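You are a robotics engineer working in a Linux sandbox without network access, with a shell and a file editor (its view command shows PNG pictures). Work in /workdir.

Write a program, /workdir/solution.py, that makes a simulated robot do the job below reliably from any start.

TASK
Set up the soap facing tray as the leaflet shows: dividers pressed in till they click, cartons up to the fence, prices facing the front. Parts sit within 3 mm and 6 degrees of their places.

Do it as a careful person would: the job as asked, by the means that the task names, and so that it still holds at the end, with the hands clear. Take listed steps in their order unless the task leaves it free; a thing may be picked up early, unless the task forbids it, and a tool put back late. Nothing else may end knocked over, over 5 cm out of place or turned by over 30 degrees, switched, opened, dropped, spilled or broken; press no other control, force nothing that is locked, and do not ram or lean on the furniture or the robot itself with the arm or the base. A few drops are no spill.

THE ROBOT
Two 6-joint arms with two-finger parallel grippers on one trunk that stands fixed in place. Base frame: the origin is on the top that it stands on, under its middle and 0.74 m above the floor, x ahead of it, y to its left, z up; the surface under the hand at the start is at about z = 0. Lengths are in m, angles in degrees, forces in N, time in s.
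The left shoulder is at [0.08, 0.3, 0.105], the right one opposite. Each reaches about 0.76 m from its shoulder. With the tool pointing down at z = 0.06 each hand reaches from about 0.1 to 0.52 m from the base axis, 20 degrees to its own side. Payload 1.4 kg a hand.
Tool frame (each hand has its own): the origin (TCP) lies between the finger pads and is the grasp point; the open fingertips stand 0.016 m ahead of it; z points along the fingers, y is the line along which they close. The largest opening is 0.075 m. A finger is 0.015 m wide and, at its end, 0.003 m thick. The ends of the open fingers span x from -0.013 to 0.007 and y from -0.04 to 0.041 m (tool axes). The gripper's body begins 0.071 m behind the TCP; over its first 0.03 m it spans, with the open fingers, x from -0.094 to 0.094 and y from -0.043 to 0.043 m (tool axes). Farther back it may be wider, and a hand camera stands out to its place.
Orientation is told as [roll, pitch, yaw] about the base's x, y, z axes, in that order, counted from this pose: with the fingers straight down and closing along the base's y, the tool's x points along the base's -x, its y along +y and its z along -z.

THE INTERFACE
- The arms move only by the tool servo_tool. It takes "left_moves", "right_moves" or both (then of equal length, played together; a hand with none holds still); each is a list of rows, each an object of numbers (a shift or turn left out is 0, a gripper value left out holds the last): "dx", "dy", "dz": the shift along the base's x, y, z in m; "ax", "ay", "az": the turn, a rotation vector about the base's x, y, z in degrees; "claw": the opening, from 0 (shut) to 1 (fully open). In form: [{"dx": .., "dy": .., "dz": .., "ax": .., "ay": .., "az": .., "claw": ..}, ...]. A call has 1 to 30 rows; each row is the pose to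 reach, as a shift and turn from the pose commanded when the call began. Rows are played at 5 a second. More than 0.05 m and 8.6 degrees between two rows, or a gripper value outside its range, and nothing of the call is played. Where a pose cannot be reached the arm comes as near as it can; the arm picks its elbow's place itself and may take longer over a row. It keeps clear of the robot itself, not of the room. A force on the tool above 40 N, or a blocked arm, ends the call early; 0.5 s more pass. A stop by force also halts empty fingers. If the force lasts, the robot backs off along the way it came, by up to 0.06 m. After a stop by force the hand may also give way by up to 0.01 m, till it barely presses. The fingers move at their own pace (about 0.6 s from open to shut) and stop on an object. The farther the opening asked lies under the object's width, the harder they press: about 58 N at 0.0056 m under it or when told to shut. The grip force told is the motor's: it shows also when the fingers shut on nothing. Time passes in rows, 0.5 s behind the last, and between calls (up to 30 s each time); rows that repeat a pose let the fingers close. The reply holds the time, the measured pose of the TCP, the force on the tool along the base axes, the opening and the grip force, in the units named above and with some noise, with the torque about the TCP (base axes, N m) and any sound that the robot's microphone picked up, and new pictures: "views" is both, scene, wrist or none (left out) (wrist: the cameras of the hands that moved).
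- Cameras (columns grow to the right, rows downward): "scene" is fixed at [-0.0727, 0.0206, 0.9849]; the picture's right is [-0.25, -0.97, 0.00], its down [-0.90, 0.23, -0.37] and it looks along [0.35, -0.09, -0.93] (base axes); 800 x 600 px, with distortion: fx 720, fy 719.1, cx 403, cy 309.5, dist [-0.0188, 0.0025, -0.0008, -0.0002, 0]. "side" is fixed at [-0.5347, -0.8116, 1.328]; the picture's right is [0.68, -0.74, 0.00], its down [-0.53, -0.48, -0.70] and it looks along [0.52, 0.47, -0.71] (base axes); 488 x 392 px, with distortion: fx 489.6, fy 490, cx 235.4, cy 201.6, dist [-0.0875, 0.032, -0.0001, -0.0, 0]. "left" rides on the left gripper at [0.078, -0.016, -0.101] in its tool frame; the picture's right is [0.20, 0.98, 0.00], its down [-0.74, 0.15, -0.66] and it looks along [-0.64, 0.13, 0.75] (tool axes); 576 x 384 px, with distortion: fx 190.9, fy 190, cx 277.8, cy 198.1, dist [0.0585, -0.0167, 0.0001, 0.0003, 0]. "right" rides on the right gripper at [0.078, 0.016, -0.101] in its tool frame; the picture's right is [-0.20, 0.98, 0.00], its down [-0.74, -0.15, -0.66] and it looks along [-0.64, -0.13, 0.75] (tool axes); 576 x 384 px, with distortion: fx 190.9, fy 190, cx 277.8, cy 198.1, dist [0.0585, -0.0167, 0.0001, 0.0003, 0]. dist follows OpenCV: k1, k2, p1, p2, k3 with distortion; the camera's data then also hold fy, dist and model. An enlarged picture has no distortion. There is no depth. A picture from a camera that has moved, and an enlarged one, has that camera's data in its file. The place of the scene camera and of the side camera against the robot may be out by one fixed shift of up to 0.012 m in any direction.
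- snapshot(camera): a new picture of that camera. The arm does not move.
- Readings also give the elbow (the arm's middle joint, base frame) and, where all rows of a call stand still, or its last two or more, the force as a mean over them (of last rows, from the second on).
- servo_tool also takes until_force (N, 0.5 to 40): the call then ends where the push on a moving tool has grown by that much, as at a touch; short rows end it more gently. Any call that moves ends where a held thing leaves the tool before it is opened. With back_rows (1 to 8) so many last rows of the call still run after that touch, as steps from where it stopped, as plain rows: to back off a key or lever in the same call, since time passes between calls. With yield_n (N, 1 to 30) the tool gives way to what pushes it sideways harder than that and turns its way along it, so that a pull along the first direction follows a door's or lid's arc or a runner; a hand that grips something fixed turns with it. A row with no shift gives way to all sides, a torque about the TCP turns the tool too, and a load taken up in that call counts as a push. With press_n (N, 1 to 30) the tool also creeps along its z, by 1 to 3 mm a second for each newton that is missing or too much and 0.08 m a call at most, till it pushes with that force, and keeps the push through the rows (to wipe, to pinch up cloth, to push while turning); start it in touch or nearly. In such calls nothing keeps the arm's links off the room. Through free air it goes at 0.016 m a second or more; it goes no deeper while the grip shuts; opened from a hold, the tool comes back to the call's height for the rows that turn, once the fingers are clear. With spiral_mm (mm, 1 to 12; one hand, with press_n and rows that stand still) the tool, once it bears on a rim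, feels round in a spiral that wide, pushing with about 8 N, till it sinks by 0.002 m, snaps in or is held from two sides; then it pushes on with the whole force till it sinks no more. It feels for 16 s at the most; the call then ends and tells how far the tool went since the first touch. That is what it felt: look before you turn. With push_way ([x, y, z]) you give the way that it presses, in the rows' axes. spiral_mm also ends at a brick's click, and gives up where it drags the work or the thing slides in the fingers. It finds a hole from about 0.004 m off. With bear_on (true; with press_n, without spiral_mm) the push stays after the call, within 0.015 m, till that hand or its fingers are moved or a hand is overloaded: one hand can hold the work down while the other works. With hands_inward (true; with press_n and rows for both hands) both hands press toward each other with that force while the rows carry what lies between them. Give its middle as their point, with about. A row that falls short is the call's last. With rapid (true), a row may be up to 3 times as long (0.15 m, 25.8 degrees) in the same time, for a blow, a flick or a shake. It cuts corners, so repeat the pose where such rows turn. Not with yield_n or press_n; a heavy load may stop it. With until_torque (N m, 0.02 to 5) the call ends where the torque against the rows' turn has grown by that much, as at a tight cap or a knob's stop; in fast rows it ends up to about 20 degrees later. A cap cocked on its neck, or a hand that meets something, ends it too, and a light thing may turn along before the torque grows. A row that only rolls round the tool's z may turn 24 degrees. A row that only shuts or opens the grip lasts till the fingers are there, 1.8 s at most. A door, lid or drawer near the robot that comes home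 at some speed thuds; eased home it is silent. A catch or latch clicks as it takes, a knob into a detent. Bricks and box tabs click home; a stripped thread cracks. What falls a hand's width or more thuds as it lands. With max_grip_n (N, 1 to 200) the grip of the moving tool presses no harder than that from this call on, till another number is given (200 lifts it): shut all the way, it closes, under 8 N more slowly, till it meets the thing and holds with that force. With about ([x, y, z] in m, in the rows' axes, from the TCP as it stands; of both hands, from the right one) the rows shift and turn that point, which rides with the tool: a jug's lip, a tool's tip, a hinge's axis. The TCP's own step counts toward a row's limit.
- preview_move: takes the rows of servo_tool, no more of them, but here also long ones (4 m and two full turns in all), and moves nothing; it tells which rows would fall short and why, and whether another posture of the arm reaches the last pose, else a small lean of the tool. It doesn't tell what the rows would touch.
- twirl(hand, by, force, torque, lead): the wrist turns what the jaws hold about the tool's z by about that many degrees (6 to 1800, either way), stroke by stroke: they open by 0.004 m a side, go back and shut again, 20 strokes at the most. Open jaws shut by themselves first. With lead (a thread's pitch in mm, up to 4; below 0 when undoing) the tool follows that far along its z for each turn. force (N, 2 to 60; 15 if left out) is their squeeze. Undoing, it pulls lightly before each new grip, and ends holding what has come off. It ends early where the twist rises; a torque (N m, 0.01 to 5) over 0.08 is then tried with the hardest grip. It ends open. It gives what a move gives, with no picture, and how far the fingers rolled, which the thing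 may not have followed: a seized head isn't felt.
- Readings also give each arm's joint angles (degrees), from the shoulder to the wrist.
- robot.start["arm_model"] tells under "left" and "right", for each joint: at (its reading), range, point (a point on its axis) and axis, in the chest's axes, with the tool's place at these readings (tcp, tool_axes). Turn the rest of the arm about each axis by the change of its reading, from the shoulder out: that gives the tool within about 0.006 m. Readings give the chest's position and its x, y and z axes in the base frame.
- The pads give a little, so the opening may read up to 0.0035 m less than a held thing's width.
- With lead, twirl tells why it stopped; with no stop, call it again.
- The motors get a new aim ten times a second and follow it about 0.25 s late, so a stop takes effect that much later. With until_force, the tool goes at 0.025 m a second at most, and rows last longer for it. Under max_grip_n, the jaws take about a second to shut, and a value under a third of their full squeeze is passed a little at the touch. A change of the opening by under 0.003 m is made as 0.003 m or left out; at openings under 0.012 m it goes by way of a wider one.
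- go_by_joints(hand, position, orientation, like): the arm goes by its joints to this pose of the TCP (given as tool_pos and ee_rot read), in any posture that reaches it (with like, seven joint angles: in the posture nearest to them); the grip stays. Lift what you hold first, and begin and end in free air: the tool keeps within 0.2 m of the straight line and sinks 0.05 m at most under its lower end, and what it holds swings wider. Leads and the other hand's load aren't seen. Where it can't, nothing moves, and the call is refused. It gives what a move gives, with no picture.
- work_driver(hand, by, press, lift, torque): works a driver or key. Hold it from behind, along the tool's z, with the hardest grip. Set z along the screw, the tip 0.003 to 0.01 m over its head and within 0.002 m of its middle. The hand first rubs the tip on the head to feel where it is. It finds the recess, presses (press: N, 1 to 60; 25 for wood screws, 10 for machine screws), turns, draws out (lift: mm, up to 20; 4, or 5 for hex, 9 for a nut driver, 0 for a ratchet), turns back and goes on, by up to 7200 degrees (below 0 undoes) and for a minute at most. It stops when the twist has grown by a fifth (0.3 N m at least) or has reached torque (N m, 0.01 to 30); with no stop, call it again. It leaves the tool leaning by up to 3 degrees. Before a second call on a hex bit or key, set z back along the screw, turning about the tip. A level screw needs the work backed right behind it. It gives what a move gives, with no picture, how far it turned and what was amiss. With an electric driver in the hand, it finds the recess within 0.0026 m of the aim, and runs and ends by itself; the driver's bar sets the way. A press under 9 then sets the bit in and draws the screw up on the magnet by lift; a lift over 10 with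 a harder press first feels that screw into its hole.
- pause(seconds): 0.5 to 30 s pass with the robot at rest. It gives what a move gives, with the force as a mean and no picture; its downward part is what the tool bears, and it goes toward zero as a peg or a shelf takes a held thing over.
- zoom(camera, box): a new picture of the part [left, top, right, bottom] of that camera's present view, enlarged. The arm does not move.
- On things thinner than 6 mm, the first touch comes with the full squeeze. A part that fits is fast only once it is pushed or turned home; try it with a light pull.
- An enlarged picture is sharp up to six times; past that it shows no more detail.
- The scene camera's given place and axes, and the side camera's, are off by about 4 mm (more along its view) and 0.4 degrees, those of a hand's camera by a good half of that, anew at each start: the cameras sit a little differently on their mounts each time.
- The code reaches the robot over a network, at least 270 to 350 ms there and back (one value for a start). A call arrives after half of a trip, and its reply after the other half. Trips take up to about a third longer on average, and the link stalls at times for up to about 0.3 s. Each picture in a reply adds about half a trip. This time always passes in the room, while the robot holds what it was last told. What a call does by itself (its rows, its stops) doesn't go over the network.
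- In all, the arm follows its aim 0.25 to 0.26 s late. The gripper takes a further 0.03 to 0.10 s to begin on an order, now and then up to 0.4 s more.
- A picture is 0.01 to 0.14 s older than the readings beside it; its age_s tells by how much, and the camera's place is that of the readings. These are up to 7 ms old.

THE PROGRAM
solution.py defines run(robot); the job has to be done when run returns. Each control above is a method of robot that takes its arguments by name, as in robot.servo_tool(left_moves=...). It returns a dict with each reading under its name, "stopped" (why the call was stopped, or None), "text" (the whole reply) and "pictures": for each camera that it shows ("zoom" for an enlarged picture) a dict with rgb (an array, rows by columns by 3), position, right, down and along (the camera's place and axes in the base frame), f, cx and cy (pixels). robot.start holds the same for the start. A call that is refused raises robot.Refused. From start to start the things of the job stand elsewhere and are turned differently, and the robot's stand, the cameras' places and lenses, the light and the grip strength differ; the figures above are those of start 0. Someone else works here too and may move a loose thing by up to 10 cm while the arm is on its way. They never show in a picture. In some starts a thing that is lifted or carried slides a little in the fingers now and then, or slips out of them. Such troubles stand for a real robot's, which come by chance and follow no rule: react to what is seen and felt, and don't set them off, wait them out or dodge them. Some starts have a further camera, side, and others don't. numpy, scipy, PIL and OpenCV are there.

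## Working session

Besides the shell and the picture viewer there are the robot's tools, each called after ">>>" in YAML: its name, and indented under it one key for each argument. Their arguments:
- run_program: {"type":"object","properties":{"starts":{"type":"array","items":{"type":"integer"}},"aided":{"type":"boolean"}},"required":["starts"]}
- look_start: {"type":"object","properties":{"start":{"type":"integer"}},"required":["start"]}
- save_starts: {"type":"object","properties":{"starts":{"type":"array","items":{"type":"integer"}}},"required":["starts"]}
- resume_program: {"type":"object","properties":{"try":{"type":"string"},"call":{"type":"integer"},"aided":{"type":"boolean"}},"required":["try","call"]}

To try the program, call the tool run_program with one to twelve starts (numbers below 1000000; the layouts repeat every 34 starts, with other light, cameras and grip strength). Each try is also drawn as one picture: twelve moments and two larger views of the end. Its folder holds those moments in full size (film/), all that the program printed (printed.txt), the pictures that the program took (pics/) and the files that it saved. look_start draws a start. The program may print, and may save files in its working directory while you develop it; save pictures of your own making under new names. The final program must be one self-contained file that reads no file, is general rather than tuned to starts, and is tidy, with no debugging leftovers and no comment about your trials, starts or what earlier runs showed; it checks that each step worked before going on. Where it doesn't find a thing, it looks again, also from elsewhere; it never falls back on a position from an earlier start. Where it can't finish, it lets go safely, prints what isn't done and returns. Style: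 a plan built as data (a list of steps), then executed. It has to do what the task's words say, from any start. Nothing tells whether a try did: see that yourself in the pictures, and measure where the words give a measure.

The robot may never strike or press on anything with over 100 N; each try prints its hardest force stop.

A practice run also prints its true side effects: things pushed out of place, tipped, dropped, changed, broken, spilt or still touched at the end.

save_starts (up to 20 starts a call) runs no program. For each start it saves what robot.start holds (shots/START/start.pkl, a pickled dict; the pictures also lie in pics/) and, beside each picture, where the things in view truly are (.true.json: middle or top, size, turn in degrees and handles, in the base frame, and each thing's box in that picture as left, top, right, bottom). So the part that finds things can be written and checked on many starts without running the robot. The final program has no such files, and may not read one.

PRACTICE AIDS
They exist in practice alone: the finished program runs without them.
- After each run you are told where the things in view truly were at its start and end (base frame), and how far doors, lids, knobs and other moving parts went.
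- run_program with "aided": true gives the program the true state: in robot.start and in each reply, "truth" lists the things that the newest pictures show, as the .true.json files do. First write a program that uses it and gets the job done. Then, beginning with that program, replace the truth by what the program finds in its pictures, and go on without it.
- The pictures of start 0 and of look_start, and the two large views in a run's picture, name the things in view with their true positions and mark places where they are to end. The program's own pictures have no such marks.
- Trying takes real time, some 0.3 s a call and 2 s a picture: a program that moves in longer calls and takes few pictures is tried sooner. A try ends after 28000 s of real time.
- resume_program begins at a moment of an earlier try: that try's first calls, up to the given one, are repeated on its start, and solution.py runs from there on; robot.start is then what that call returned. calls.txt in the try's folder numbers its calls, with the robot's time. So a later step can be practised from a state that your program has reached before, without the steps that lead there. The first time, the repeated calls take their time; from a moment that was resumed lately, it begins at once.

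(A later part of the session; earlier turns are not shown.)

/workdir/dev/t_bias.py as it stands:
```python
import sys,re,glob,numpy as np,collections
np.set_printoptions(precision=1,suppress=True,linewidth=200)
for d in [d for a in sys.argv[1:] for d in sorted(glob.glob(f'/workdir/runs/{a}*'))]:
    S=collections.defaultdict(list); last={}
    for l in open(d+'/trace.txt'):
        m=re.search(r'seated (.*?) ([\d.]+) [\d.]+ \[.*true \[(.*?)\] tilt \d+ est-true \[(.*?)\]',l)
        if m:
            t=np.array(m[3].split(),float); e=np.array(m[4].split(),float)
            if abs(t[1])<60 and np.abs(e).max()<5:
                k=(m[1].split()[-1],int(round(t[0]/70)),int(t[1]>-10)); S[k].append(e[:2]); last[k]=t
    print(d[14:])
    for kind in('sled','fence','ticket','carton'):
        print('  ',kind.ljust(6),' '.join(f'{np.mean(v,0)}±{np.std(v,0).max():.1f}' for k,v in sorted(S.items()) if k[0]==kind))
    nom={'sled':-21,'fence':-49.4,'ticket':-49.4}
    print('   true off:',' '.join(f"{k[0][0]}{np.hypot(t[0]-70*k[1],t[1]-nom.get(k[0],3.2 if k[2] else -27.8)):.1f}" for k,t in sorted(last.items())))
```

>>> run_program:
  starts: [67,57,68,70,71,72,73,74,76,77]
  aided: true

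```text
start 67: the program ran to its end; ended at 1852 s after 948 calls; force stops 0; side effects: none; picture: runs/031_start67/film.png
truly, at the start (base frame, m): facing tray base middle [0.381, 0.11, 0.016], turned -88.0 degrees; pull sled middle [0.572, 0.461, 0.027], turned 80.0 degrees; pull sled middle [0.441, 0.365, 0.027], turned 61.0 degrees; pull sled middle [0.454, 0.28, 0.027], turned -90.0 degrees; front fence middle [0.502, 0.092, 0.023], turned -88.0 degrees; pink price ticket middle [0.207, -0.063, 0.005], turned 12.0 degrees; pink soap carton middle [0.277, -0.101, 0.036], turned -111.0 degrees; pink soap carton middle [0.484, -0.093, 0.036], turned -102.0 degrees; green price ticket middle [0.337, -0.283, 0.005], turned -103.0 degrees; green soap carton middle [0.343, -0.213, 0.036], turned -77.0 degrees; green soap carton middle [0.352, -0.11, 0.036], turned -134.0 degrees; yellow price ticket middle [0.186, 0.04, 0.005], turned -175.0 degrees; yellow soap carton middle [0.242, -0.176, 0.036], turned 176.0 degrees; yellow soap carton middle [0.567, -0.138, 0.036], turned -89.0 degrees; lane divider middle [0.265, 0.444, 0.033], turned -96.0 degrees; lane divider middle [0.26, 0.404, 0.033], turned -96.0 degrees
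truly, at the end (base frame, m): facing tray base middle [0.381, 0.11, 0.016], turned -88.0 degrees; pull sled middle [0.358, 0.179, 0.037], turned -87.0 degrees; pull sled middle [0.361, 0.109, 0.037], turned -88.0 degrees; pull sled middle [0.363, 0.039, 0.037], turned -88.0 degrees; front fence middle [0.332, 0.108, 0.028], turned -88.0 degrees; pink price ticket middle [0.329, 0.179, 0.04], turned -88.0 degrees; pink soap carton middle [0.349, 0.179, 0.05], turned -88.0 degrees; pink soap carton middle [0.382, 0.18, 0.05], turned -88.0 degrees; green price ticket middle [0.331, 0.109, 0.04], turned -88.0 degrees; green soap carton middle [0.384, 0.109, 0.05], turned 92.0 degrees; green soap carton middle [0.353, 0.109, 0.05], turned -89.0 degrees; yellow price ticket middle [0.334, 0.039, 0.04], turned -88.0 degrees; yellow soap carton middle [0.355, 0.039, 0.05], turned 92.0 degrees; yellow soap carton middle [0.386, 0.041, 0.05], turned -87.0 degrees; lane divider middle [0.385, 0.075, 0.033], turned -87.0 degrees; lane divider middle [0.388, 0.005, 0.033], turned -88.0 degrees
At the sled: the left camera does not show the sled as expected.

start 57: the program ran to its end; ended at 1484 s after 778 calls; force stops 0; side effects: none; picture: runs/031_start57/film.png
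truly, at the start (base frame, m): facing tray base middle [0.366, 0.092, 0.016], turned -90.0 degrees; pull sled middle [0.484, 0.45, 0.027], turned 91.0 degrees; pull sled middle [0.42, 0.36, 0.027], turned -80.0 degrees; pull sled middle [0.444, 0.266, 0.027], turned -93.0 degrees; front fence middle [0.504, 0.104, 0.023], turned -85.0 degrees; pink price ticket middle [0.181, 0.162, 0.005], turned 78.0 degrees; pink soap carton middle [0.287, -0.091, 0.036], turned -103.0 degrees; pink soap carton middle [0.528, -0.126, 0.036], turned -175.0 degrees; green price ticket middle [0.309, -0.301, 0.005], turned -88.0 degrees; green soap carton middle [0.39, -0.182, 0.036], turned -10.0 degrees; green soap carton middle [0.349, -0.098, 0.036], turned -100.0 degrees; yellow price ticket middle [0.21, 0.23, 0.005], turned -82.0 degrees; yellow soap carton middle [0.251, -0.169, 0.036], turned -57.0 degrees; yellow soap carton middle [0.599, -0.182, 0.036], turned -102.0 degrees; lane divider middle [0.262, 0.42, 0.033], turned -96.0 degrees; lane divider middle [0.258, 0.38, 0.033], turned -96.0 degrees
truly, at the end (base frame, m): facing tray base middle [0.366, 0.092, 0.016], turned -90.0 degrees; pull sled middle [0.345, 0.163, 0.037], turned -90.0 degrees; pull sled middle [0.346, 0.022, 0.037], turned -90.0 degrees; pull sled middle [0.344, 0.093, 0.037], turned -90.0 degrees; front fence middle [0.317, 0.092, 0.028], turned -90.0 degrees; pink price ticket middle [0.317, 0.162, 0.04], turned -90.0 degrees; pink soap carton middle [0.338, 0.162, 0.05], turned -90.0 degrees; pink soap carton middle [0.369, 0.163, 0.05], turned -90.0 degrees; green price ticket middle [0.317, 0.092, 0.04], turned -90.0 degrees; green soap carton middle [0.371, 0.092, 0.05], turned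 -91.0 degrees; green soap carton middle [0.337, 0.092, 0.05], turned -90.0 degrees; yellow price ticket middle [0.317, 0.021, 0.04], turned -90.0 degrees; yellow soap carton middle [0.337, 0.023, 0.05], turned -90.0 degrees; yellow soap carton middle [0.37, 0.022, 0.05], turned -89.0 degrees; lane divider middle [0.369, -0.013, 0.033], turned -90.0 degrees; lane divider middle [0.369, 0.057, 0.033], turned -90.0 degrees

start 68: the program ran to its end; ended at 1680 s after 835 calls; force stops 0; side effects: none; picture: runs/031_start68/film.png
truly, at the start (base frame, m): facing tray base middle [0.383, -0.022, 0.016], turned -91.0 degrees; pull sled middle [0.429, 0.36, 0.027], turned -77.0 degrees; pull sled middle [0.397, 0.243, 0.027], turned -88.0 degrees; pull sled middle [0.356, 0.18, 0.027], turned 91.0 degrees; front fence middle [0.5, -0.031, 0.023], turned -99.0 degrees; pink price ticket middle [0.212, 0.026, 0.005], turned -92.0 degrees; pink soap carton middle [0.244, -0.172, 0.036], turned -153.0 degrees; pink soap carton middle [0.528, -0.235, 0.036], turned -23.0 degrees; green price ticket middle [0.184, -0.068, 0.005], turned 47.0 degrees; green soap carton middle [0.398, -0.339, 0.036], turned -81.0 degrees; green soap carton middle [0.347, -0.214, 0.036], turned 16.0 degrees; yellow price ticket middle [0.173, 0.12, 0.005], turned 104.0 degrees; yellow soap carton middle [0.245, -0.304, 0.036], turned 74.0 degrees; yellow soap carton middle [0.443, -0.232, 0.036], turned -61.0 degrees; lane divider middle [0.223, 0.325, 0.033], turned -96.0 degrees; lane divider middle [0.219, 0.286, 0.033], turned -96.0 degrees
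truly, at the end (base frame, m): facing tray base middle [0.383, -0.022, 0.016], turned -91.0 degrees; pull sled middle [0.362, -0.021, 0.037], turned -91.0 degrees; pull sled middle [0.361, -0.092, 0.037], turned -91.0 degrees; pull sled middle [0.363, 0.048, 0.037], turned -92.0 degrees; front fence middle [0.333, -0.022, 0.028], turned -91.0 degrees; pink price ticket middle [0.335, 0.049, 0.04], turned -91.0 degrees; pink soap carton middle [0.356, 0.049, 0.05], turned -92.0 degrees; pink soap carton middle [0.387, 0.048, 0.05], turned -92.0 degrees; green price ticket middle [0.333, -0.02, 0.04], turned -91.0 degrees; green soap carton middle [0.355, -0.022, 0.05], turned -91.0 degrees; green soap carton middle [0.387, -0.022, 0.05], turned -91.0 degrees; yellow price ticket middle [0.331, -0.093, 0.04], turned -91.0 degrees; yellow soap carton middle [0.384, -0.092, 0.05], turned 88.0 degrees; yellow soap carton middle [0.354, -0.092, 0.05], turned -92.0 degrees; lane divider middle [0.387, 0.013, 0.033], turned -91.0 degrees; lane divider middle [0.388, 0.083, 0.033], turned -91.0 degrees

start 70: the program ran to its end; ended at 1605 s after 822 calls; force stops 0; side effects: none; picture: runs/031_start70/film.png
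truly, at the start (base frame, m): facing tray base middle [0.366, 0.085, 0.016], turned -91.0 degrees; pull sled middle [0.551, 0.488, 0.027], turned 94.0 degrees; pull sled middle [0.463, 0.372, 0.027], turned -98.0 degrees; pull sled middle [0.449, 0.283, 0.027], turned -67.0 degrees; front fence middle [0.489, 0.082, 0.023], turned -81.0 degrees; pink price ticket middle [0.341, -0.088, 0.005], turned -94.0 degrees; pink soap carton middle [0.251, -0.079, 0.036], turned -68.0 degrees; pink soap carton middle [0.577, -0.094, 0.036], turned 83.0 degrees; green price ticket middle [0.365, -0.291, 0.005], turned -88.0 degrees; green soap carton middle [0.507, -0.122, 0.036], turned -59.0 degrees; green soap carton middle [0.42, -0.119, 0.036], turned -112.0 degrees; yellow price ticket middle [0.168, 0.185, 0.005], turned 128.0 degrees; yellow soap carton middle [0.215, -0.222, 0.036], turned -65.0 degrees; yellow soap carton middle [0.36, -0.172, 0.036], turned -103.0 degrees; lane divider middle [0.298, 0.399, 0.033], turned -108.0 degrees; lane divider middle [0.286, 0.361, 0.033], turned -108.0 degrees
truly, at the end (base frame, m): facing tray base middle [0.366, 0.085, 0.016], turned -91.0 degrees; pull sled middle [0.346, 0.155, 0.037], turned -91.0 degrees; pull sled middle [0.345, 0.086, 0.037], turned -91.0 degrees; pull sled middle [0.343, 0.016, 0.037], turned -91.0 degrees; front fence middle [0.316, 0.086, 0.028], turned -91.0 degrees; pink price ticket middle [0.317, 0.156, 0.04], turned -91.0 degrees; pink soap carton middle [0.339, 0.156, 0.05], turned -91.0 degrees; pink soap carton middle [0.37, 0.155, 0.05], turned -91.0 degrees; green price ticket middle [0.316, 0.088, 0.04], turned -91.0 degrees; green soap carton middle [0.369, 0.085, 0.05],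 turned -91.0 degrees; green soap carton middle [0.337, 0.086, 0.05], turned -91.0 degrees; yellow price ticket middle [0.315, 0.016, 0.04], turned -91.0 degrees; yellow soap carton middle [0.368, 0.015, 0.05], turned 89.0 degrees; yellow soap carton middle [0.337, 0.016, 0.05], turned -90.0 degrees; lane divider middle [0.368, 0.05, 0.033], turned -91.0 degrees; lane divider middle [0.366, -0.02, 0.033], turned -91.0 degrees
At the pink ticket: the left camera does not show the pink ticket as expected.

start 71: the program ran to its end; ended at 1722 s after 902 calls; force stops 0; side effects: none; picture: runs/031_start71/film.png
truly, at the start (base frame, m): facing tray base middle [0.393, -0.018, 0.016], turned -94.0 degrees; pull sled middle [0.543, 0.37, 0.027], turned 88.0 degrees; pull sled middle [0.395, 0.267, 0.027], turned -67.0 degrees; pull sled middle [0.455, 0.177, 0.027], turned -79.0 degrees; front fence middle [0.505, -0.01, 0.023], turned -90.0 degrees; pink price ticket middle [0.289, 0.045, 0.008], turned 90.0 degrees; pink soap carton middle [0.224, -0.198, 0.036], turned -80.0 degrees; pink soap carton middle [0.533, -0.218, 0.036], turned -58.0 degrees; green price ticket middle [0.199, 0.084, 0.005], turned -67.0 degrees; green soap carton middle [0.374, -0.318, 0.036], turned -67.0 degrees; green soap carton middle [0.398, -0.202, 0.036], turned -166.0 degrees; yellow price ticket middle [0.202, -0.063, 0.005], turned -107.0 degrees; yellow soap carton middle [0.277, -0.272, 0.036], turned -26.0 degrees; yellow soap carton middle [0.436, -0.277, 0.036], turned -97.0 degrees; lane divider middle [0.209, 0.277, 0.033], turned -70.0 degrees; lane divider middle [0.223, 0.239, 0.033], turned -70.0 degrees
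truly, at the end (base frame, m): facing tray base middle [0.393, -0.018, 0.016], turned -94.0 degrees; pull sled middle [0.377, 0.053, 0.037], turned -94.0 degrees; pull sled middle [0.372, -0.016, 0.037], turned -94.0 degrees; pull sled middle [0.368, -0.087, 0.037], turned -94.0 degrees; front fence middle [0.344, -0.014, 0.028], turned -94.0 degrees; pink price ticket middle [0.349, 0.056, 0.04], turned -94.0 degrees; pink soap carton middle [0.369, 0.053, 0.05], turned -93.0 degrees; pink soap carton middle [0.401, 0.051, 0.05], turned -94.0 degrees; green price ticket middle [0.343, -0.015, 0.04], turned -94.0 degrees; green soap carton middle [0.366, -0.016, 0.05], turned -94.0 degrees; green soap carton middle [0.396, -0.019, 0.05], turned 86.0 degrees; yellow price ticket middle [0.338, -0.085, 0.04], turned -94.0 degrees; yellow soap carton middle [0.392, -0.088, 0.05], turned -94.0 degrees; yellow soap carton middle [0.36, -0.086, 0.05], turned -94.0 degrees; lane divider middle [0.403, 0.086, 0.033], turned -94.0 degrees; lane divider middle [0.398, 0.017, 0.033], turned -94.0 degrees
At the pink ticket: the pink ticket lies another way than it seemed to.

start 72: the program ran to its end; ended at 1595 s after 804 calls; force stops 0; side effects: none; picture: runs/031_start72/film.png
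truly, at the start (base frame, m): facing tray base middle [0.392, -0.012, 0.016], turned -91.0 degrees; pull sled middle [0.465, 0.344, 0.027], turned -118.0 degrees; pull sled middle [0.449, 0.254, 0.027], turned -94.0 degrees; pull sled middle [0.411, 0.169, 0.027], turned -98.0 degrees; front fence middle [0.504, -0.002, 0.023], turned -92.0 degrees; pink price ticket middle [0.197, 0.091, 0.005], turned -122.0 degrees; pink soap carton middle [0.199, -0.177, 0.036], turned -94.0 degrees; pink soap carton middle [0.456, -0.232, 0.036], turned -155.0 degrees; green price ticket middle [0.309, -0.161, 0.005], turned -5.0 degrees; green soap carton middle [0.253, -0.207, 0.036], turned -80.0 degrees; green soap carton middle [0.35, -0.224, 0.036], turned -90.0 degrees; yellow price ticket middle [0.245, 0.133, 0.005], turned 15.0 degrees; yellow soap carton middle [0.331, -0.316, 0.036], turned 33.0 degrees; yellow soap carton middle [0.581, -0.24, 0.036], turned -49.0 degrees; lane divider middle [0.211, 0.326, 0.033], turned -71.0 degrees; lane divider middle [0.224, 0.288, 0.033], turned -71.0 degrees
truly, at the end (base frame, m): facing tray base middle [0.392, -0.012, 0.016], turned -91.0 degrees; pull sled middle [0.373, 0.058, 0.037], turned -91.0 degrees; pull sled middle [0.372, -0.012, 0.037], turned -91.0 degrees; pull sled middle [0.369, -0.081, 0.037], turned -91.0 degrees; front fence middle [0.343, -0.011, 0.028], turned -91.0 degrees; pink price ticket middle [0.344, 0.059, 0.04], turned -91.0 degrees; pink soap carton middle [0.365, 0.059, 0.05], turned -92.0 degrees; pink soap carton middle [0.396, 0.058, 0.05], turned -91.0 degrees; green price ticket middle [0.343, -0.011, 0.04], turned -91.0 degrees; green soap carton middle [0.395, -0.012, 0.05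], turned -91.0 degrees; green soap carton middle [0.363, -0.011, 0.05], turned -91.0 degrees; yellow price ticket middle [0.341, -0.082, 0.04], turned -91.0 degrees; yellow soap carton middle [0.363, -0.081, 0.05], turned 88.0 degrees; yellow soap carton middle [0.394, -0.081, 0.05], turned -92.0 degrees; lane divider middle [0.396, 0.093, 0.033], turned -91.0 degrees; lane divider middle [0.395, 0.023, 0.033], turned -91.0 degrees

start 73: the program ran to its end; ended at 1831 s after 995 calls; force stops 0; side effects: none; picture: runs/031_start73/film.png
truly, at the start (base frame, m): facing tray base middle [0.378, 0.086, 0.016], turned -86.0 degrees; pull sled middle [0.644, 0.459, 0.027], turned 70.0 degrees; pull sled middle [0.465, 0.375, 0.027], turned -84.0 degrees; pull sled middle [0.413, 0.268, 0.027], turned -102.0 degrees; front fence middle [0.503, 0.078, 0.023], turned -90.0 degrees; pink price ticket middle [0.194, 0.006, 0.005], turned -67.0 degrees; pink soap carton middle [0.294, -0.112, 0.036], turned -89.0 degrees; pink soap carton middle [0.535, -0.103, 0.036], turned -49.0 degrees; green price ticket middle [0.169, -0.118, 0.005], turned 74.0 degrees; green soap carton middle [0.399, -0.252, 0.036], turned -111.0 degrees; green soap carton middle [0.379, -0.12, 0.036], turned -105.0 degrees; yellow price ticket middle [0.192, -0.059, 0.005], turned 140.0 degrees; yellow soap carton middle [0.293, -0.215, 0.036], turned -88.0 degrees; yellow soap carton middle [0.462, -0.092, 0.036], turned -35.0 degrees; lane divider middle [0.239, 0.389, 0.033], turned -79.0 degrees; lane divider middle [0.246, 0.35, 0.033], turned -79.0 degrees
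truly, at the end (base frame, m): facing tray base middle [0.378, 0.086, 0.016], turned -86.0 degrees; pull sled middle [0.353, 0.154, 0.037], turned -87.0 degrees; pull sled middle [0.357, 0.085, 0.037], turned -87.0 degrees; pull sled middle [0.36, 0.015, 0.037], turned -87.0 degrees; front fence middle [0.329, 0.083, 0.028], turned 94.0 degrees; pink price ticket middle [0.324, 0.153, 0.04], turned -86.0 degrees; pink soap carton middle [0.346, 0.154, 0.05], turned -86.0 degrees; pink soap carton middle [0.376, 0.156, 0.05], turned 94.0 degrees; green price ticket middle [0.328, 0.084, 0.04], turned -86.0 degrees; green soap carton middle [0.381, 0.086, 0.05], turned -86.0 degrees; green soap carton middle [0.35, 0.084, 0.05], turned -87.0 degrees; yellow price ticket middle [0.333, 0.014, 0.04], turned -86.0 degrees; yellow soap carton middle [0.355, 0.014, 0.05], turned -86.0 degrees; yellow soap carton middle [0.386, 0.016, 0.05], turned -87.0 degrees; lane divider middle [0.383, 0.051, 0.033], turned -86.0 degrees; lane divider middle [0.374, 0.191, 0.033], turned -86.0 degrees
At the fence: something keeps the left fingers from the fence.

start 74: the program ran to its end; ended at 1736 s after 873 calls; force stops 0; side effects: none; picture: runs/031_start74/film.png
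truly, at the start (base frame, m): facing tray base middle [0.383, 0.107, 0.016], turned -88.0 degrees; pull sled middle [0.468, 0.466, 0.027], turned -86.0 degrees; pull sled middle [0.449, 0.394, 0.027], turned -98.0 degrees; pull sled middle [0.382, 0.304, 0.027], turned -107.0 degrees; front fence middle [0.494, 0.098, 0.023], turned -90.0 degrees; pink price ticket middle [0.222, 0.097, 0.011], turned 57.0 degrees; pink soap carton middle [0.188, -0.015, 0.036], turned -103.0 degrees; pink soap carton middle [0.471, -0.108, 0.036], turned -73.0 degrees; green price ticket middle [0.545, -0.11, 0.005], turned 11.0 degrees; green soap carton middle [0.362, -0.177, 0.036], turned -90.0 degrees; green soap carton middle [0.345, -0.106, 0.036], turned 57.0 degrees; yellow price ticket middle [0.194, 0.2, 0.005], turned -35.0 degrees; yellow soap carton middle [0.404, -0.257, 0.036], turned -120.0 degrees; yellow soap carton middle [0.455, -0.187, 0.036], turned -8.0 degrees; lane divider middle [0.25, 0.426, 0.033], turned -122.0 degrees; lane divider middle [0.229, 0.392, 0.033], turned -122.0 degrees
truly, at the end (base frame, m): facing tray base middle [0.383, 0.107, 0.016], turned -88.0 degrees; pull sled middle [0.359, 0.176, 0.037], turned -89.0 degrees; pull sled middle [0.362, 0.107, 0.037], turned -89.0 degrees; pull sled middle [0.362, 0.036, 0.037], turned -88.0 degrees; front fence middle [0.334, 0.105, 0.028], turned -89.0 degrees; pink price ticket middle [0.332, 0.176, 0.04], turned -88.0 degrees; pink soap carton middle [0.354, 0.176, 0.05], turned -89.0 degrees; pink soap carton middle [0.385, 0.177, 0.05], turned 91.0 degrees; green price ticket middle [0.334, 0.107, 0.04], turned -88.0 degrees; green soap carton middle [0.387, 0.106, 0.05], turned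 91.0 degrees; green soap carton middle [0.355, 0.105, 0.05], turned 92.0 degrees; yellow price ticket middle [0.335, 0.036, 0.04], turned -89.0 degrees; yellow soap carton middle [0.357, 0.037, 0.05], turned -88.0 degrees; yellow soap carton middle [0.388, 0.038, 0.05], turned -88.0 degrees; lane divider middle [0.389, 0.002, 0.033], turned -88.0 degrees; lane divider middle [0.387, 0.072, 0.033], turned -88.0 degrees
At the pink ticket: the pink ticket lies another way than it seemed to.
At the green carton: something keeps the left fingers from the green carton.

start 76: the program ran to its end; ended at 1513 s after 772 calls; force stops 0; side effects: none; picture: runs/031_start76/film.png
truly, at the start (base frame, m): facing tray base middle [0.398, 0.082, 0.016], turned -89.0 degrees; pull sled middle [0.533, 0.465, 0.027], turned 98.0 degrees; pull sled middle [0.418, 0.375, 0.027], turned -117.0 degrees; pull sled middle [0.453, 0.285, 0.027], turned -93.0 degrees; front fence middle [0.505, 0.073, 0.023], turned -90.0 degrees; pink price ticket middle [0.263, -0.046, 0.005], turned 8.0 degrees; pink soap carton middle [0.292, -0.112, 0.036], turned -43.0 degrees; pink soap carton middle [0.472, -0.118, 0.036], turned -118.0 degrees; green price ticket middle [0.155, 0.136, 0.005], turned 140.0 degrees; green soap carton middle [0.365, -0.226, 0.036], turned -118.0 degrees; green soap carton middle [0.372, -0.098, 0.036], turned 73.0 degrees; yellow price ticket middle [0.237, -0.159, 0.005], turned -88.0 degrees; yellow soap carton middle [0.294, -0.222, 0.036], turned -122.0 degrees; yellow soap carton middle [0.508, -0.235, 0.036], turned -83.0 degrees; lane divider middle [0.263, 0.422, 0.033], turned -121.0 degrees; lane divider middle [0.242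, 0.388, 0.033], turned -121.0 degrees
truly, at the end (base frame, m): facing tray base middle [0.398, 0.082, 0.016], turned -88.0 degrees; pull sled middle [0.374, 0.152, 0.037], turned -88.0 degrees; pull sled middle [0.376, 0.082, 0.037], turned -89.0 degrees; pull sled middle [0.378, 0.012, 0.037], turned -89.0 degrees; front fence middle [0.348, 0.08, 0.028], turned -88.0 degrees; pink price ticket middle [0.346, 0.151, 0.04], turned -89.0 degrees; pink soap carton middle [0.368, 0.152, 0.05], turned -89.0 degrees; pink soap carton middle [0.399, 0.152, 0.05], turned -89.0 degrees; green price ticket middle [0.348, 0.081, 0.04], turned -88.0 degrees; green soap carton middle [0.401, 0.083, 0.05], turned -88.0 degrees; green soap carton middle [0.37, 0.081, 0.05], turned 91.0 degrees; yellow price ticket middle [0.35, 0.01, 0.04], turned -89.0 degrees; yellow soap carton middle [0.402, 0.012, 0.05], turned -88.0 degrees; yellow soap carton middle [0.371, 0.011, 0.05], turned -88.0 degrees; lane divider middle [0.403, -0.023, 0.033], turned -88.0 degrees; lane divider middle [0.401, 0.047, 0.033], turned -88.0 degrees
At the divider: the divider sticks in its guides.

start 77: the program ran to its end; ended at 1757 s after 915 calls; force stops 0; side effects: none; picture: runs/031_start77/film.png
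truly, at the start (base frame, m): facing tray base middle [0.389, -0.015, 0.016], turned -95.0 degrees; pull sled middle [0.476, 0.358, 0.027], turned -96.0 degrees; pull sled middle [0.403, 0.269, 0.027], turned -103.0 degrees; pull sled middle [0.432, 0.181, 0.027], turned -91.0 degrees; front fence middle [0.505, -0.01, 0.023], turned -90.0 degrees; pink price ticket middle [0.145, -0.04, 0.005], turned 56.0 degrees; pink soap carton middle [0.224, -0.211, 0.036], turned -96.0 degrees; pink soap carton middle [0.565, -0.139, 0.036], turned -87.0 degrees; green price ticket middle [0.183, 0.005, 0.005], turned -178.0 degrees; green soap carton middle [0.38, -0.304, 0.036], turned -83.0 degrees; green soap carton middle [0.391, -0.198, 0.036], turned -78.0 degrees; yellow price ticket middle [0.258, 0.104, 0.005], turned 170.0 degrees; yellow soap carton middle [0.289, -0.219, 0.036], turned -102.0 degrees; yellow soap carton middle [0.589, -0.274, 0.036], turned 71.0 degrees; lane divider middle [0.242, 0.323, 0.033], turned -83.0 degrees; lane divider middle [0.247, 0.284, 0.033], turned -83.0 degrees
truly, at the end (base frame, m): facing tray base middle [0.389, -0.015, 0.016], turned -95.0 degrees; pull sled middle [0.373, 0.057, 0.037], turned -95.0 degrees; pull sled middle [0.367, -0.013, 0.037], turned -95.0 degrees; pull sled middle [0.36, -0.083, 0.037], turned -94.0 degrees; front fence middle [0.339, -0.011, 0.028], turned -95.0 degrees; pink price ticket middle [0.345, 0.058, 0.04], turned -95.0 degrees; pink soap carton middle [0.366, 0.056, 0.05], turned -96.0 degrees; pink soap carton middle [0.397, 0.054, 0.05], turned -94.0 degrees; green price ticket middle [0.338, -0.012, 0.04], turned -95.0 degrees; green soap carton middle [0.392, -0.015, 0.05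], turned -95.0 degrees; green soap carton middle [0.359, -0.014, 0.05], turned -95.0 degrees; yellow price ticket middle [0.333, -0.081, 0.04], turned -95.0 degrees; yellow soap carton middle [0.354, -0.083, 0.05], turned -95.0 degrees; yellow soap carton middle [0.386, -0.085, 0.05], turned 85.0 degrees; lane divider middle [0.4, 0.089, 0.033], turned -95.0 degrees; lane divider middle [0.394, 0.02, 0.033], turned -95.0 degrees
At the sled: the left camera does not show the sled as expected.
At the green carton: the right arm was stopped: stopped in row 7 (right hand): the held thing left the tool; the commanded pose is now the measured one.
The green carton has slipped out of the right hand.
At the yellow carton: the right arm was stopped: stopped in row 7 (right hand): the held thing left the tool; the commanded pose is now the measured one.
The yellow carton has slipped out of the right hand.
```

```bash
cd /workdir && export OMP_NUM_THREADS=1 && python dev/t_bias.py 031 2>&1 | tail -60; cat dev/judge.py; cat dev/sum.sh
```

```text
031_start57
   sled   [ 0.6 -0.1]±0.1 [ 0.8 -0.4]±0.1 [-0.3 -0.6]±0.1
   fence  [-0.2 -0.3]±0.1
   ticket [ 0.4 -0.3]±0.1 [-0.1 -0.6]±0.2 [-0.3 -0.6]±0.2
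   carton [ 0.3 -0.1]±0.1 [0.9 0.5]±0.0 [ 0.3 -0.2]±0.2 [ 0.2 -0.7]±0.2 [ 0.2 -0.9]±0.2 [-0.1 -0.2]±0.2
   true off: c0.5 c1.1 c1.2 c1.8 c1.3 c1.1 f0.4 s0.9 s1.3 s1.3 t0.2 t0.4 t1.4
031_start67
   sled   [-0.3 -0.8]±0.1 [-0.2 -0. ]±0.2 [-0.3 -0.1]±0.2
   fence  [-0.3 -0.9]±0.2
   ticket [ 0.2 -0.8]±0.2 [ 0.1 -0.2]±0.2 [ 0.3 -0.2]±0.2
   carton [ 0.6 -0.7]±0.3 [ 0.  -0.8]±0.1 [-0.3 -0.6]±0.3 [-0.2  0. ]±0.1 [0.3 0. ]±0.4 [0.2 0.4]±0.1
   true off: c1.1 c0.9 c0.3 c1.1 c1.3 c1.4 f0.4 s1.1 s1.0 s0.1 t1.3 t1.3 t1.3
031_start68
   sled   [-0.9  0.1]±0.1 [ 0.2 -0.6]±0.1 [-0.3  0.5]±0.1
   fence  [-0.7  0.2]±0.4
   ticket [-0.4 -0.9]±0.2 [ 0.2 -0.1]±0.2 [-0.3  0.1]±0.3
   carton [-0.1 -0.3]±0.1 [-0.2 -0.1]±0.1 [-0.2 -0.3]±0.1 [0.  0.4]±0.4 [ 0.1 -0.1]±0.1 [-0.6  0.7]±0.0
   true off: c0.8 c0.6 c0.5 c0.8 c0.6 c0.8 f1.2 s0.6 s0.6 s0.6 t0.0 t1.2 t2.3
031_start70
   sled   [-0.4  0.6]±0.1 [0.1 0.5]±0.1 [-0.3  0.5]±0.1
   fence  [0.4 0.3]±0.1
   ticket [0.5 0.3]±0.2 [0.5 0.4]±0.2 [0.4 0.1]±0.2
   carton [ 0.8 -0.4]±0.3 [0.2 0.7]±0.0 [0.7 0.2]±0.2 [0.6 0.7]±0.1 [-0.2 -0.1]±0.1 [0.3 0.8]±0.0
   true off: c0.7 c0.5 c1.3 c0.2 c0.5 c0.1 f0.6 s0.5 s0.6 s0.9 t0.9 t2.2 t0.3
031_start71
   sled   [-0.4 -0.4]±0.1 [ 0.3 -0.1]±0.1 [ 0. -0.]±0.1
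   fence  [0.2 0.1]±0.3
   ticket [ 0.2 -0.9]±0.3 [ 0.2 -0.3]±0.4 [-0.2 -0.2]±0.3
   carton [-0.5 -0.5]±0.2 [ 0.1 -0.3]±0.0 [-0.4 -0.5]±0.2 [-0.5  0.2]±0.0 [ 0.1 -0.3]±0.4 [0.4 0.3]±0.4
   true off: c1.3 c0.6 c0.7 c0.8 c0.5 c0.6 f0.6 s0.4 s0.6 s0.9 t0.9 t0.8 t1.1
031_start72
   sled   [-0.3  0.1]±0.1 [-0.1  0.3]±0.1 [ 0.  -0.3]±0.1
   fence  [-0.4  0.3]±0.2
   ticket [ 0.2 -0.1]±0.2 [ 0.1 -0.7]±0.3 [ 0.  -0.2]±0.3
   carton [ 0.1 -0.1]±0.0 [-0.5  0. ]±0.0 [0.1 0.3]±0.1 [-0.2  0.4]±0.0 [ 0.  -0.4]±0.2 [ 0.5 -0.6]±0.0
   true off: c0.8 c0.7 c1.3 c0.2 c0.4 c1.1 f0.4 s0.7 s1.1 s0.8 t0.1 t0.4 t1.0
031_start73
   sled   [-0.8  0. ]±0.1 [ 0. -0.]±0.1 [0.3 0. ]±0.1
   fence  [-0.2 -0.2]±0.3
   ticket [-0.4 -0. ]±0.2 [-0.2  0.5]±0.2 [0.2 0.1]±0.3
   carton [-0.5 -0.3]±0.1 [-0.7  0.3]±0.0 [-0.5 -0.3]±0.1 [-0.1 -0.2]±0.3 [-0.6  0.1]±0.4 [-0.6  0.1]±0.2
   true off: c0.3 c0.6 c0.4 c0.3 c0.4 c0.4 f0.4 s0.7 s0.4 s1.6 t0.4 t1.4 t1.1
031_start74
   sled   [-1.2  0.6]±0.0 [-0.1 -0.2]±0.1 [-0.3  0.2]±0.1
   fence  [-0.7  0.1]±0.1
   ticket [-0.1 -0.1]±0.1 [-0.7 -0.9]±0.1 [-0.1 -0.5]±0.3
   carton [-0.4 -0.2]±0.0 [-0.4 -0.1]±0.0 [-0.7 -0.7]±0.1 [-0.8 -0.1]±0.2 [-0.4 -0.8]±0.2 [ 0.  -0.1]±0.0
   true off: c0.5 c0.4 c1.4 c1.4 c0.6 c0.9 f1.0 s1.5 s0.5 s1.7 t0.2 t1.2 t0.2
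031_start76
   sled   [0.5 0.1]±0.2 [0.6 0.8]±0.2 [0.2 0.9]±0.1
   fence  [0.2 1. ]±0.3
   ticket [ 0.5 -0. ]±0.2 [0.8 0.2]±0.3 [0.5 0.9]±0.1
   carton [-0.3 -0.2]±0.1 [0.7 0.3]±0.0 [-0.2  0. ]±0.1 [0.  0.4]±0.0 [-0.3  0.7]±0.1 [-0.2  1.6]±0.3
   true off: c0.9 c0.1 c0.2 c0.9 c1.4 c1.4 f0.7 s1.1 s1.2 s1.4 t0.7 t0.8 t1.0
031_start77
   sled   [0.2 0.1]±0.1 [-0.3  0.4]±0.1 [0.1 0.5]±0.1
   fence  [0.3 0.7]±0.2
   ticket [0.2 0.5]±0.1 [-0.1  0.7]±0.1 [-0.6  0.8]±0.1
   carton [-0.2  0.7]±0.4 [-0.3  0.4]±0.0 [-0.2  0.8]±0.1 [-0.3  0.6]±0.1 [0.  0.7]±0.3 [-0.1  1. ]±0.0
   true off: c1.6 c1.2 c2.7 c0.3 c1.6 c0.4 f0.8 s1.0 s1.1 s2.3 t1.0 t1.4 t1.0
"""paste 'truly, at the end' lines on stdin: errors in the tray frame (mm, deg)"""
import sys,re,numpy as np
for line in sys.stdin:
    T=[(n.strip(),np.array(eval(p))*1000,float(a)) for n,p,a in re.findall(r'(?:: |; )([a-z ]+) middle (\[[^\]]*\]), turned (-?[\d.]+)',line)]
    if not T: continue
    _,c,yaw=next(t for t in T if 'base' in t[0]); r=np.radians(yaw); R=np.array([[np.cos(r),np.sin(r)],[-np.sin(r),np.cos(r)]])
    L={'pink':-70,'green':0,'yellow':70}; out=[]; worst=0
    for n,p,a in T:
        if 'base' in n: continue
        xy=R@(p-c)[:2]; k=n.split()[-1]
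        G={'sled':[(x,-21,37) for x in L.values()],'fence':[(0,-49.4,27.5)],'divider':[(x,3.4,33) for x in(-105,-35,35,105)]}.get(k) or ([(L[n.split()[0]],-49.4,40)] if k=='ticket' else [(L[n.split()[0]],y,50) for y in(-27.8,3.2)])
        e=min((np.r_[xy,p[2]]-g for g in G),key=np.linalg.norm); per=360 if k in('sled','ticket') else 180
        da=(a-yaw+per/2)%per-per/2; worst=max(worst,np.linalg.norm(e))
        out.append(f"{n.split()[0][0]}{k[0]}({e[0]:.1f},{e[1]:.1f},{e[2]:.0f}|{da:.0f})"+('!!' if np.linalg.norm(e)>2.5 or abs(da)>4 else ''))
    print(f'worst {worst:.1f} n={len(out)}',' '.join(out))
#!/bin/bash
# short account of runs: dev/sum.sh 015
cd /workdir/runs
for d in $1*; do echo "## $d  $(tail -1 $d/trace.txt | cut -d']' -f1)] steps $(grep -c ===== $d/trace.txt) drops $(grep -c dropped $d/trace.txt) press $(grep -c press $d/trace.txt) rests $(grep -c rests $d/trace.txt) $(grep ===== $d/trace.txt | tail -1 | awk '{print $NF}')s"
grep -E 'TROUBLE|SLID|FAILED|STOP|FORGET|inspect|in place|thud' $d/trace.txt | cut -c1-${2:-150} | head -${3:-14}; grep -E 'Not done|Giving|Error' $d/printed.txt | head -3; done
```

```bash
cd /workdir && export OMP_NUM_THREADS=1 && dev/sum.sh 031 170 12; cat dev/t_bias.py
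```

```text
## 031_start57  [778] steps 21 drops 22 press 4 rests 0 1112s
[229] route 0.7 sled [0.333 0.091 0.037] [('left', [[0.0, 1.0, 0.0], [0.17, 0.0, -0.98], [-0.0, 0.05, 0.02]])] last in place 
[534] route 0.4 pink carton [0.327 0.16  0.05 ] [('left', [[1.0, 0.0, 0.0], [0.0, -0.17, -0.98], [0.0, 0.0, 0.03]])] last in place 
[741] route 1.1 yellow carton [0.357 0.022 0.05 ] [('left', [[1.0, 0.0, 0.0], [0.0, -0.17, -0.98], [0.0, 0.0, 0.03]])] last in place 
## 031_start67  [948] steps 26 drops 27 press 4 rests 0 1376s
[242] look l FAILED sle:0.21/270 hand [ 0.1  0.7  0.8  0.1 -0.1  0.1] part [-0.2 -0.6 -0.   0.  -0.   1.8] 
[243] look l FAILED sle:0.20/171 hand [-0.1  0.4  0.5  0.  -0.1  0. ] part [ 1.  -1.8 -0.  -0.   0.   1.1] 
[243] TROUBLE the left camera does not show the sled as expected
[247]    inspect sled 0.26 0.42 [-0.3 -2.6 26.4] 
[247]    inspect sled 0.27 0.42 [-0.3 -2.3 32.4] 
[247] FORGET sled
[496] route 0.4 green ticket [0.322 0.11  0.04 ] [('left', [[0.0, 1.0, 0.0], [0.17, 0.0, -0.98], [-0.0, 0.0, 0.02]])] last in place 
[563] route 0.4 yellow ticket [0.325 0.041 0.04 ] [('left', [[0.0, 1.0, 0.0], [0.17, 0.0, -0.98], [-0.0, 0.0, 0.02]])] last in place 
[646] route 0.6 green carton [0.342 0.11  0.05 ] [('left', [[-0.0, -1.0, -0.0], [-0.17, 0.0, -0.98], [0.0, 0.0, 0.03]])] last in place 
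[702] route 0.6 yellow carton [0.346 0.04  0.05 ] [('left', [[-0.0, -1.0, -0.0], [-0.17, 0.0, -0.98], [0.0, 0.0, 0.03]])] last in place 
[774] route 0.5 pink carton [0.371 0.18  0.05 ] [('left', [[1.0, 0.0, 0.0], [0.0, -0.17, -0.98], [0.0, 0.0, 0.03]])] last in place 
[911] route 1.2 yellow carton [0.378 0.043 0.05 ] [('left', [[1.0, 0.0, 0.0], [0.0, -0.34, -0.94], [0.0, 0.0, 0.03]])] last in place 
## 031_start68  [835] steps 23 drops 23 press 4 rests 0 1225s
[422] route 0.5 pink ticket [0.333 0.041 0.04 ] [('left', [[0.0, 1.0, 0.0], [0.17, 0.0, -0.98], [-0.0, 0.0, 0.02]])] last in place 
[456] look r FAILED div:1.00/80 tic:0.34/23 hand [ 2.1 -2.  -0.4 -0.1  0.  -0.4] part [-0.3  0.2  0.3 -0.1 -0.5  0.1]  true [-143.7   36.2  135. ] tilt 61 est-true [-0.7 
[548] route 0.4 yellow ticket [ 0.331 -0.098  0.04 ] [('right', [[-0.0, -1.0, -0.0], [-0.17, 0.0, -0.98], [0.0, 0.0, 0.02]])] last in place 
[669] route 0.6 yellow carton [ 0.351 -0.098  0.05 ] [('right', [[0.0, 1.0, 0.0], [0.17, 0.0, -0.98], [-0.0, 0.0, 0.03]])] last in place 
[773] route 0.7 green carton [ 0.386 -0.029  0.05 ] [('right', [[-1.0, -0.0, -0.0], [0.0, 0.34, -0.94], [0.0, -0.0, 0.03]])] last in place 
## 031_start70  [822] steps 24 drops 22 press 4 rests 0 1187s
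[309] look l FAILED tra:0.00/0 div:0.00/0 car:1.00/135 car:0.00/3 tic:0.00/0 hand [-1.  -0.5 -0.2  0.   0.1 -0.2] part [0. 0. 0. 0. 0. 0.]  true [173.4 -21.8   5. ] tilt 
[310] look l FAILED tra:0.00/0 car:0.92/174 div:0.00/0 car:0.95/148 tic:0.00/0 hand [-1.2 -0.5 -0.1 -0.1  0.3 -0.1] part [0. 0. 0. 0. 0. 0.]  true [173.4 -21.8   5. ] til
[310] TROUBLE the left camera does not show the pink ticket as expected
[318]    inspect pink ticket 0.97 0.2 [-0.4  0.3 -0.9]  true [173.4 -21.9   5. ] tilt 90 est-true [ 0.3  1.  -0. ]
[433] route 0.4 green ticket [0.32  0.089 0.04 ] [('left', [[0.0, 1.0, 0.0], [0.17, 0.0, -0.98], [-0.0, 0.0, 0.02]])] last in place 
[498] route 0.4 yellow ticket [0.319 0.015 0.04 ] [('left', [[0.0, 1.0, 0.0], [0.17, 0.0, -0.98], [-0.0, 0.0, 0.02]])] last in place 
[549] route 0.4 pink carton [0.341 0.156 0.05 ] [('left', [[1.0, 0.0, 0.0], [0.0, -0.17, -0.98], [0.0, 0.0, 0.03]])] last in place 
[609] route 0.5 green carton [0.341 0.085 0.05 ] [('left', [[1.0, 0.0, 0.0], [0.0, -0.17, -0.98], [0.0, 0.0, 0.03]])] last in place 
[676] SLID
[678] SLID
[738] SLID
## 031_start71  [902] steps 23 drops 28 press 10 rests 0 1294s
[183] look l FAILED div:0.96/112 car:0.90/113 car:0.96/30 car:0.88/166 tra:0.00/11 sle:0.88/323 hand [ 0.2  0.5 -0.3  0.2 -0.1 -0.1] grip [ 0.  -0.  -0.4  0.4  0.2  0. ] 
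[334] SLID
[355] TROUBLE the pink ticket lies another way than it seemed to
[525] route 0.4 green ticket [ 0.341 -0.014  0.04 ] [('right', [[-0.0, -1.0, -0.0], [-0.17, 0.0, -0.98], [0.0, 0.0, 0.02]])] last in place 
[630] route 0.6 pink carton [0.366 0.055 0.05 ] [('left', [[1.0, 0.0, 0.0], [0.0, -0.17, -0.98], [0.0, 0.0, 0.03]])] last in place 
[691] route 0.7 green carton [ 0.359 -0.016  0.05 ] [('right', [[0.0, 1.0, 0.0], [0.34, 0.0, -0.94], [-0.0, 0.0, 0.03]])] last in place 
[701] SLID
[759] route 0.6 yellow carton [ 0.355 -0.086  0.05 ] [('right', [[0.0, 1.0, 0.0], [0.17, 0.0, -0.98], [-0.0, 0.0, 0.03]])] last in place 
[884] route 0.7 yellow carton [ 0.387 -0.089  0.05 ] [('right', [[1.0, 0.0, 0.0], [0.0, -0.17, -0.98], [0.0, 0.0, 0.03]])] last in place 
## 031_start72  [804] steps 20 drops 21 press 3 rests 0 1171s
[259] route 1.0 sled [ 0.381 -0.09   0.037] [('right', [[-0.0, -1.0, -0.0], [-0.34, 0.0, -0.94], [0.0, 0.05, 0.02]])] last in place 
[539] route 0.4 yellow ticket [ 0.349 -0.091  0.04 ] [('right', [[-0.0, -1.0, -0.0], [-0.17, 0.0, -0.98], [0.0, 0.0, 0.02]])] last in place 
## 031_start73  [995] steps 26 drops 28 press 4 rests 0 1340s
[214] route 0.9 sled [0.358 0.01  0.037] [('left', [[0.0, 1.0, 0.0], [0.34, 0.0, -0.94], [-0.0, 0.05, 0.02]])] last in place 
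[349] TROUBLE something keeps the left fingers from the fence
[492] route 0.4 pink ticket [0.322 0.146 0.04 ] [('left', [[0.0, 1.0, 0.0], [0.17, 0.0, -0.98], [-0.0, 0.0, 0.02]])] last in place 
[557] route 0.4 green ticket [0.326 0.08  0.04 ] [('left', [[0.0, 1.0, 0.0], [0.17, 0.0, -0.98], [-0.0, 0.0, 0.02]])] last in place 
[838] SLID
[860] route 1.1 green carton [0.346 0.08  0.05 ] [('left', [[1.0, 0.0, 0.0], [0.0, -0.17, -0.98], [0.0, 0.0, 0.03]])] last in place 
[890] route 0.7 green carton [0.378 0.082 0.05 ] [('left', [[1.0, 0.0, 0.0], [0.0, -0.17, -0.98], [0.0, 0.0, 0.03]])] last in place 
[967] route 1.2 yellow carton [0.383 0.013 0.05 ] [('left', [[1.0, 0.0, 0.0], [0.0, -0.34, -0.94], [0.0, 0.0, 0.03]])] last in place 
## 031_start74  [873] steps 25 drops 23 press 4 rests 0 1222s
[211] SLID
[250] SLID
[265] SLID
[325] TROUBLE the pink ticket lies another way than it seemed to
[439] route 0.4 green ticket [0.331 0.117 0.04 ] [('left', [[0.0, 1.0, 0.0], [0.17, 0.0, -0.98], [-0.0, 0.0, 0.02]])] last in place 
[568] TROUBLE something keeps the left fingers from the green carton
[643] route 0.7 yellow carton [0.353 0.046 0.05 ] [('left', [[-0.0, -1.0, -0.0], [-0.34, 0.0, -0.94], [0.0, 0.0, 0.03]])] last in place 
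[668] route 0.7 yellow carton [0.355 0.048 0.05 ] [('left', [[-0.0, -1.0, -0.0], [-0.34, 0.0, -0.94], [0.0, 0.0, 0.03]])] last in place 
[805] route 0.7 green carton [0.383 0.116 0.05 ] [('left', [[-1.0, -0.0, -0.0], [0.0, 0.17, -0.98], [0.0, -0.0, 0.03]])] last in place 
## 031_start76  [772] steps 19 drops 25 press 5 rests 0 1165s
[111] TROUBLE the divider sticks in its guides
[747] route 1.0 yellow carton [0.4   0.014 0.05 ] [('left', [[1.0, 0.0, 0.0], [0.0, -0.34, -0.94], [0.0, 0.0, 0.03]])] last in place 
## 031_start77  [915] steps 25 drops 24 press 3 rests 0 1305s
[172] look l FAILED tra:0.86/433 div:0.86/124 div:0.89/75 fen:0.81/65 sle:0.01/332 hand [ 1.6  1.8  2.1  0.  -0.8  0.4] part [-0.8 -1.2  0.  -0.   0.   1.6] 
[173] look l FAILED tra:0.88/306 div:0.85/80 div:0.80/53 fen:0.81/48 sle:0.34/236 hand [ 2.1  1.9  2.3  0.1 -0.7  0.4] part [  3.8 -15.1  -0.5   0.2  -0.3  -1.6] 
[173] TROUBLE the left camera does not show the sled as expected
[177]    inspect sled 0.0 0.42 [ 0.   0.9 -0.7] 
[177]    inspect sled 0.31 0.42 [ -3.2 -13.6 -38.8] 
[177] FORGET sled
[222] route 0.7 sled [ 0.357 -0.085  0.037] [('right', [[-0.0, -1.0, -0.0], [-0.17, 0.0, -0.98], [0.0, 0.05, 0.02]])] last in place 
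[244] route 0.7 sled [ 0.358 -0.085  0.037] [('right', [[-0.0, -1.0, -0.0], [-0.17, 0.0, -0.98], [0.0, 0.05, 0.02]])] last in place 
[356] SLID
[507] route 0.4 green ticket [ 0.337 -0.015  0.04 ] [('right', [[-0.0, -1.0, -0.0], [-0.17, 0.0, -0.98], [0.0, 0.0, 0.02]])] last in place 
[623] STOPPED stopped in row 7 (right hand): the held thing left the tool; the commanded pose is now the measured one
[623] TROUBLE the right arm was stopped: stopped in row 7 (right hand): the held thing left the tool; the commanded pose is now the measured one
import sys,re,glob,numpy as np,collections
np.set_printoptions(precision=1,suppress=True,linewidth=200)
for d in [d for a in sys.argv[1:] for d in sorted(glob.glob(f'/workdir/runs/{a}*'))]:
    S=collections.defaultdict(list); last={}
    for l in open(d+'/trace.txt'):
        m=re.search(r'seated (.*?) ([\d.]+) [\d.]+ \[.*true \[(.*?)\] tilt \d+ est-true \[(.*?)\]',l)
        if m:
            t=np.array(m[3].split(),float); e=np.array(m[4].split(),float)
            if abs(t[1])<60 and np.abs(e).max()<5:
                k=(m[1].split()[-1],int(round(t[0]/70)),int(t[1]>-10)); S[k].append(e[:2]); last[k]=t
    print(d[14:])
    for kind in('sled','fence','ticket','carton'):
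        print('  ',kind.ljust(6),' '.join(f'{np.mean(v,0)}±{np.std(v,0).max():.1f}' for k,v in sorted(S.items()) if k[0]==kind))
    nom={'sled':-21,'fence':-49.4,'ticket':-49.4}
    print('   true off:',' '.join(f"{k[0][0]}{np.hypot(t[0]-70*k[1],t[1]-nom.get(k[0],3.2 if k[2] else -27.8)):.1f}" for k,t in sorted(last.items())))
```

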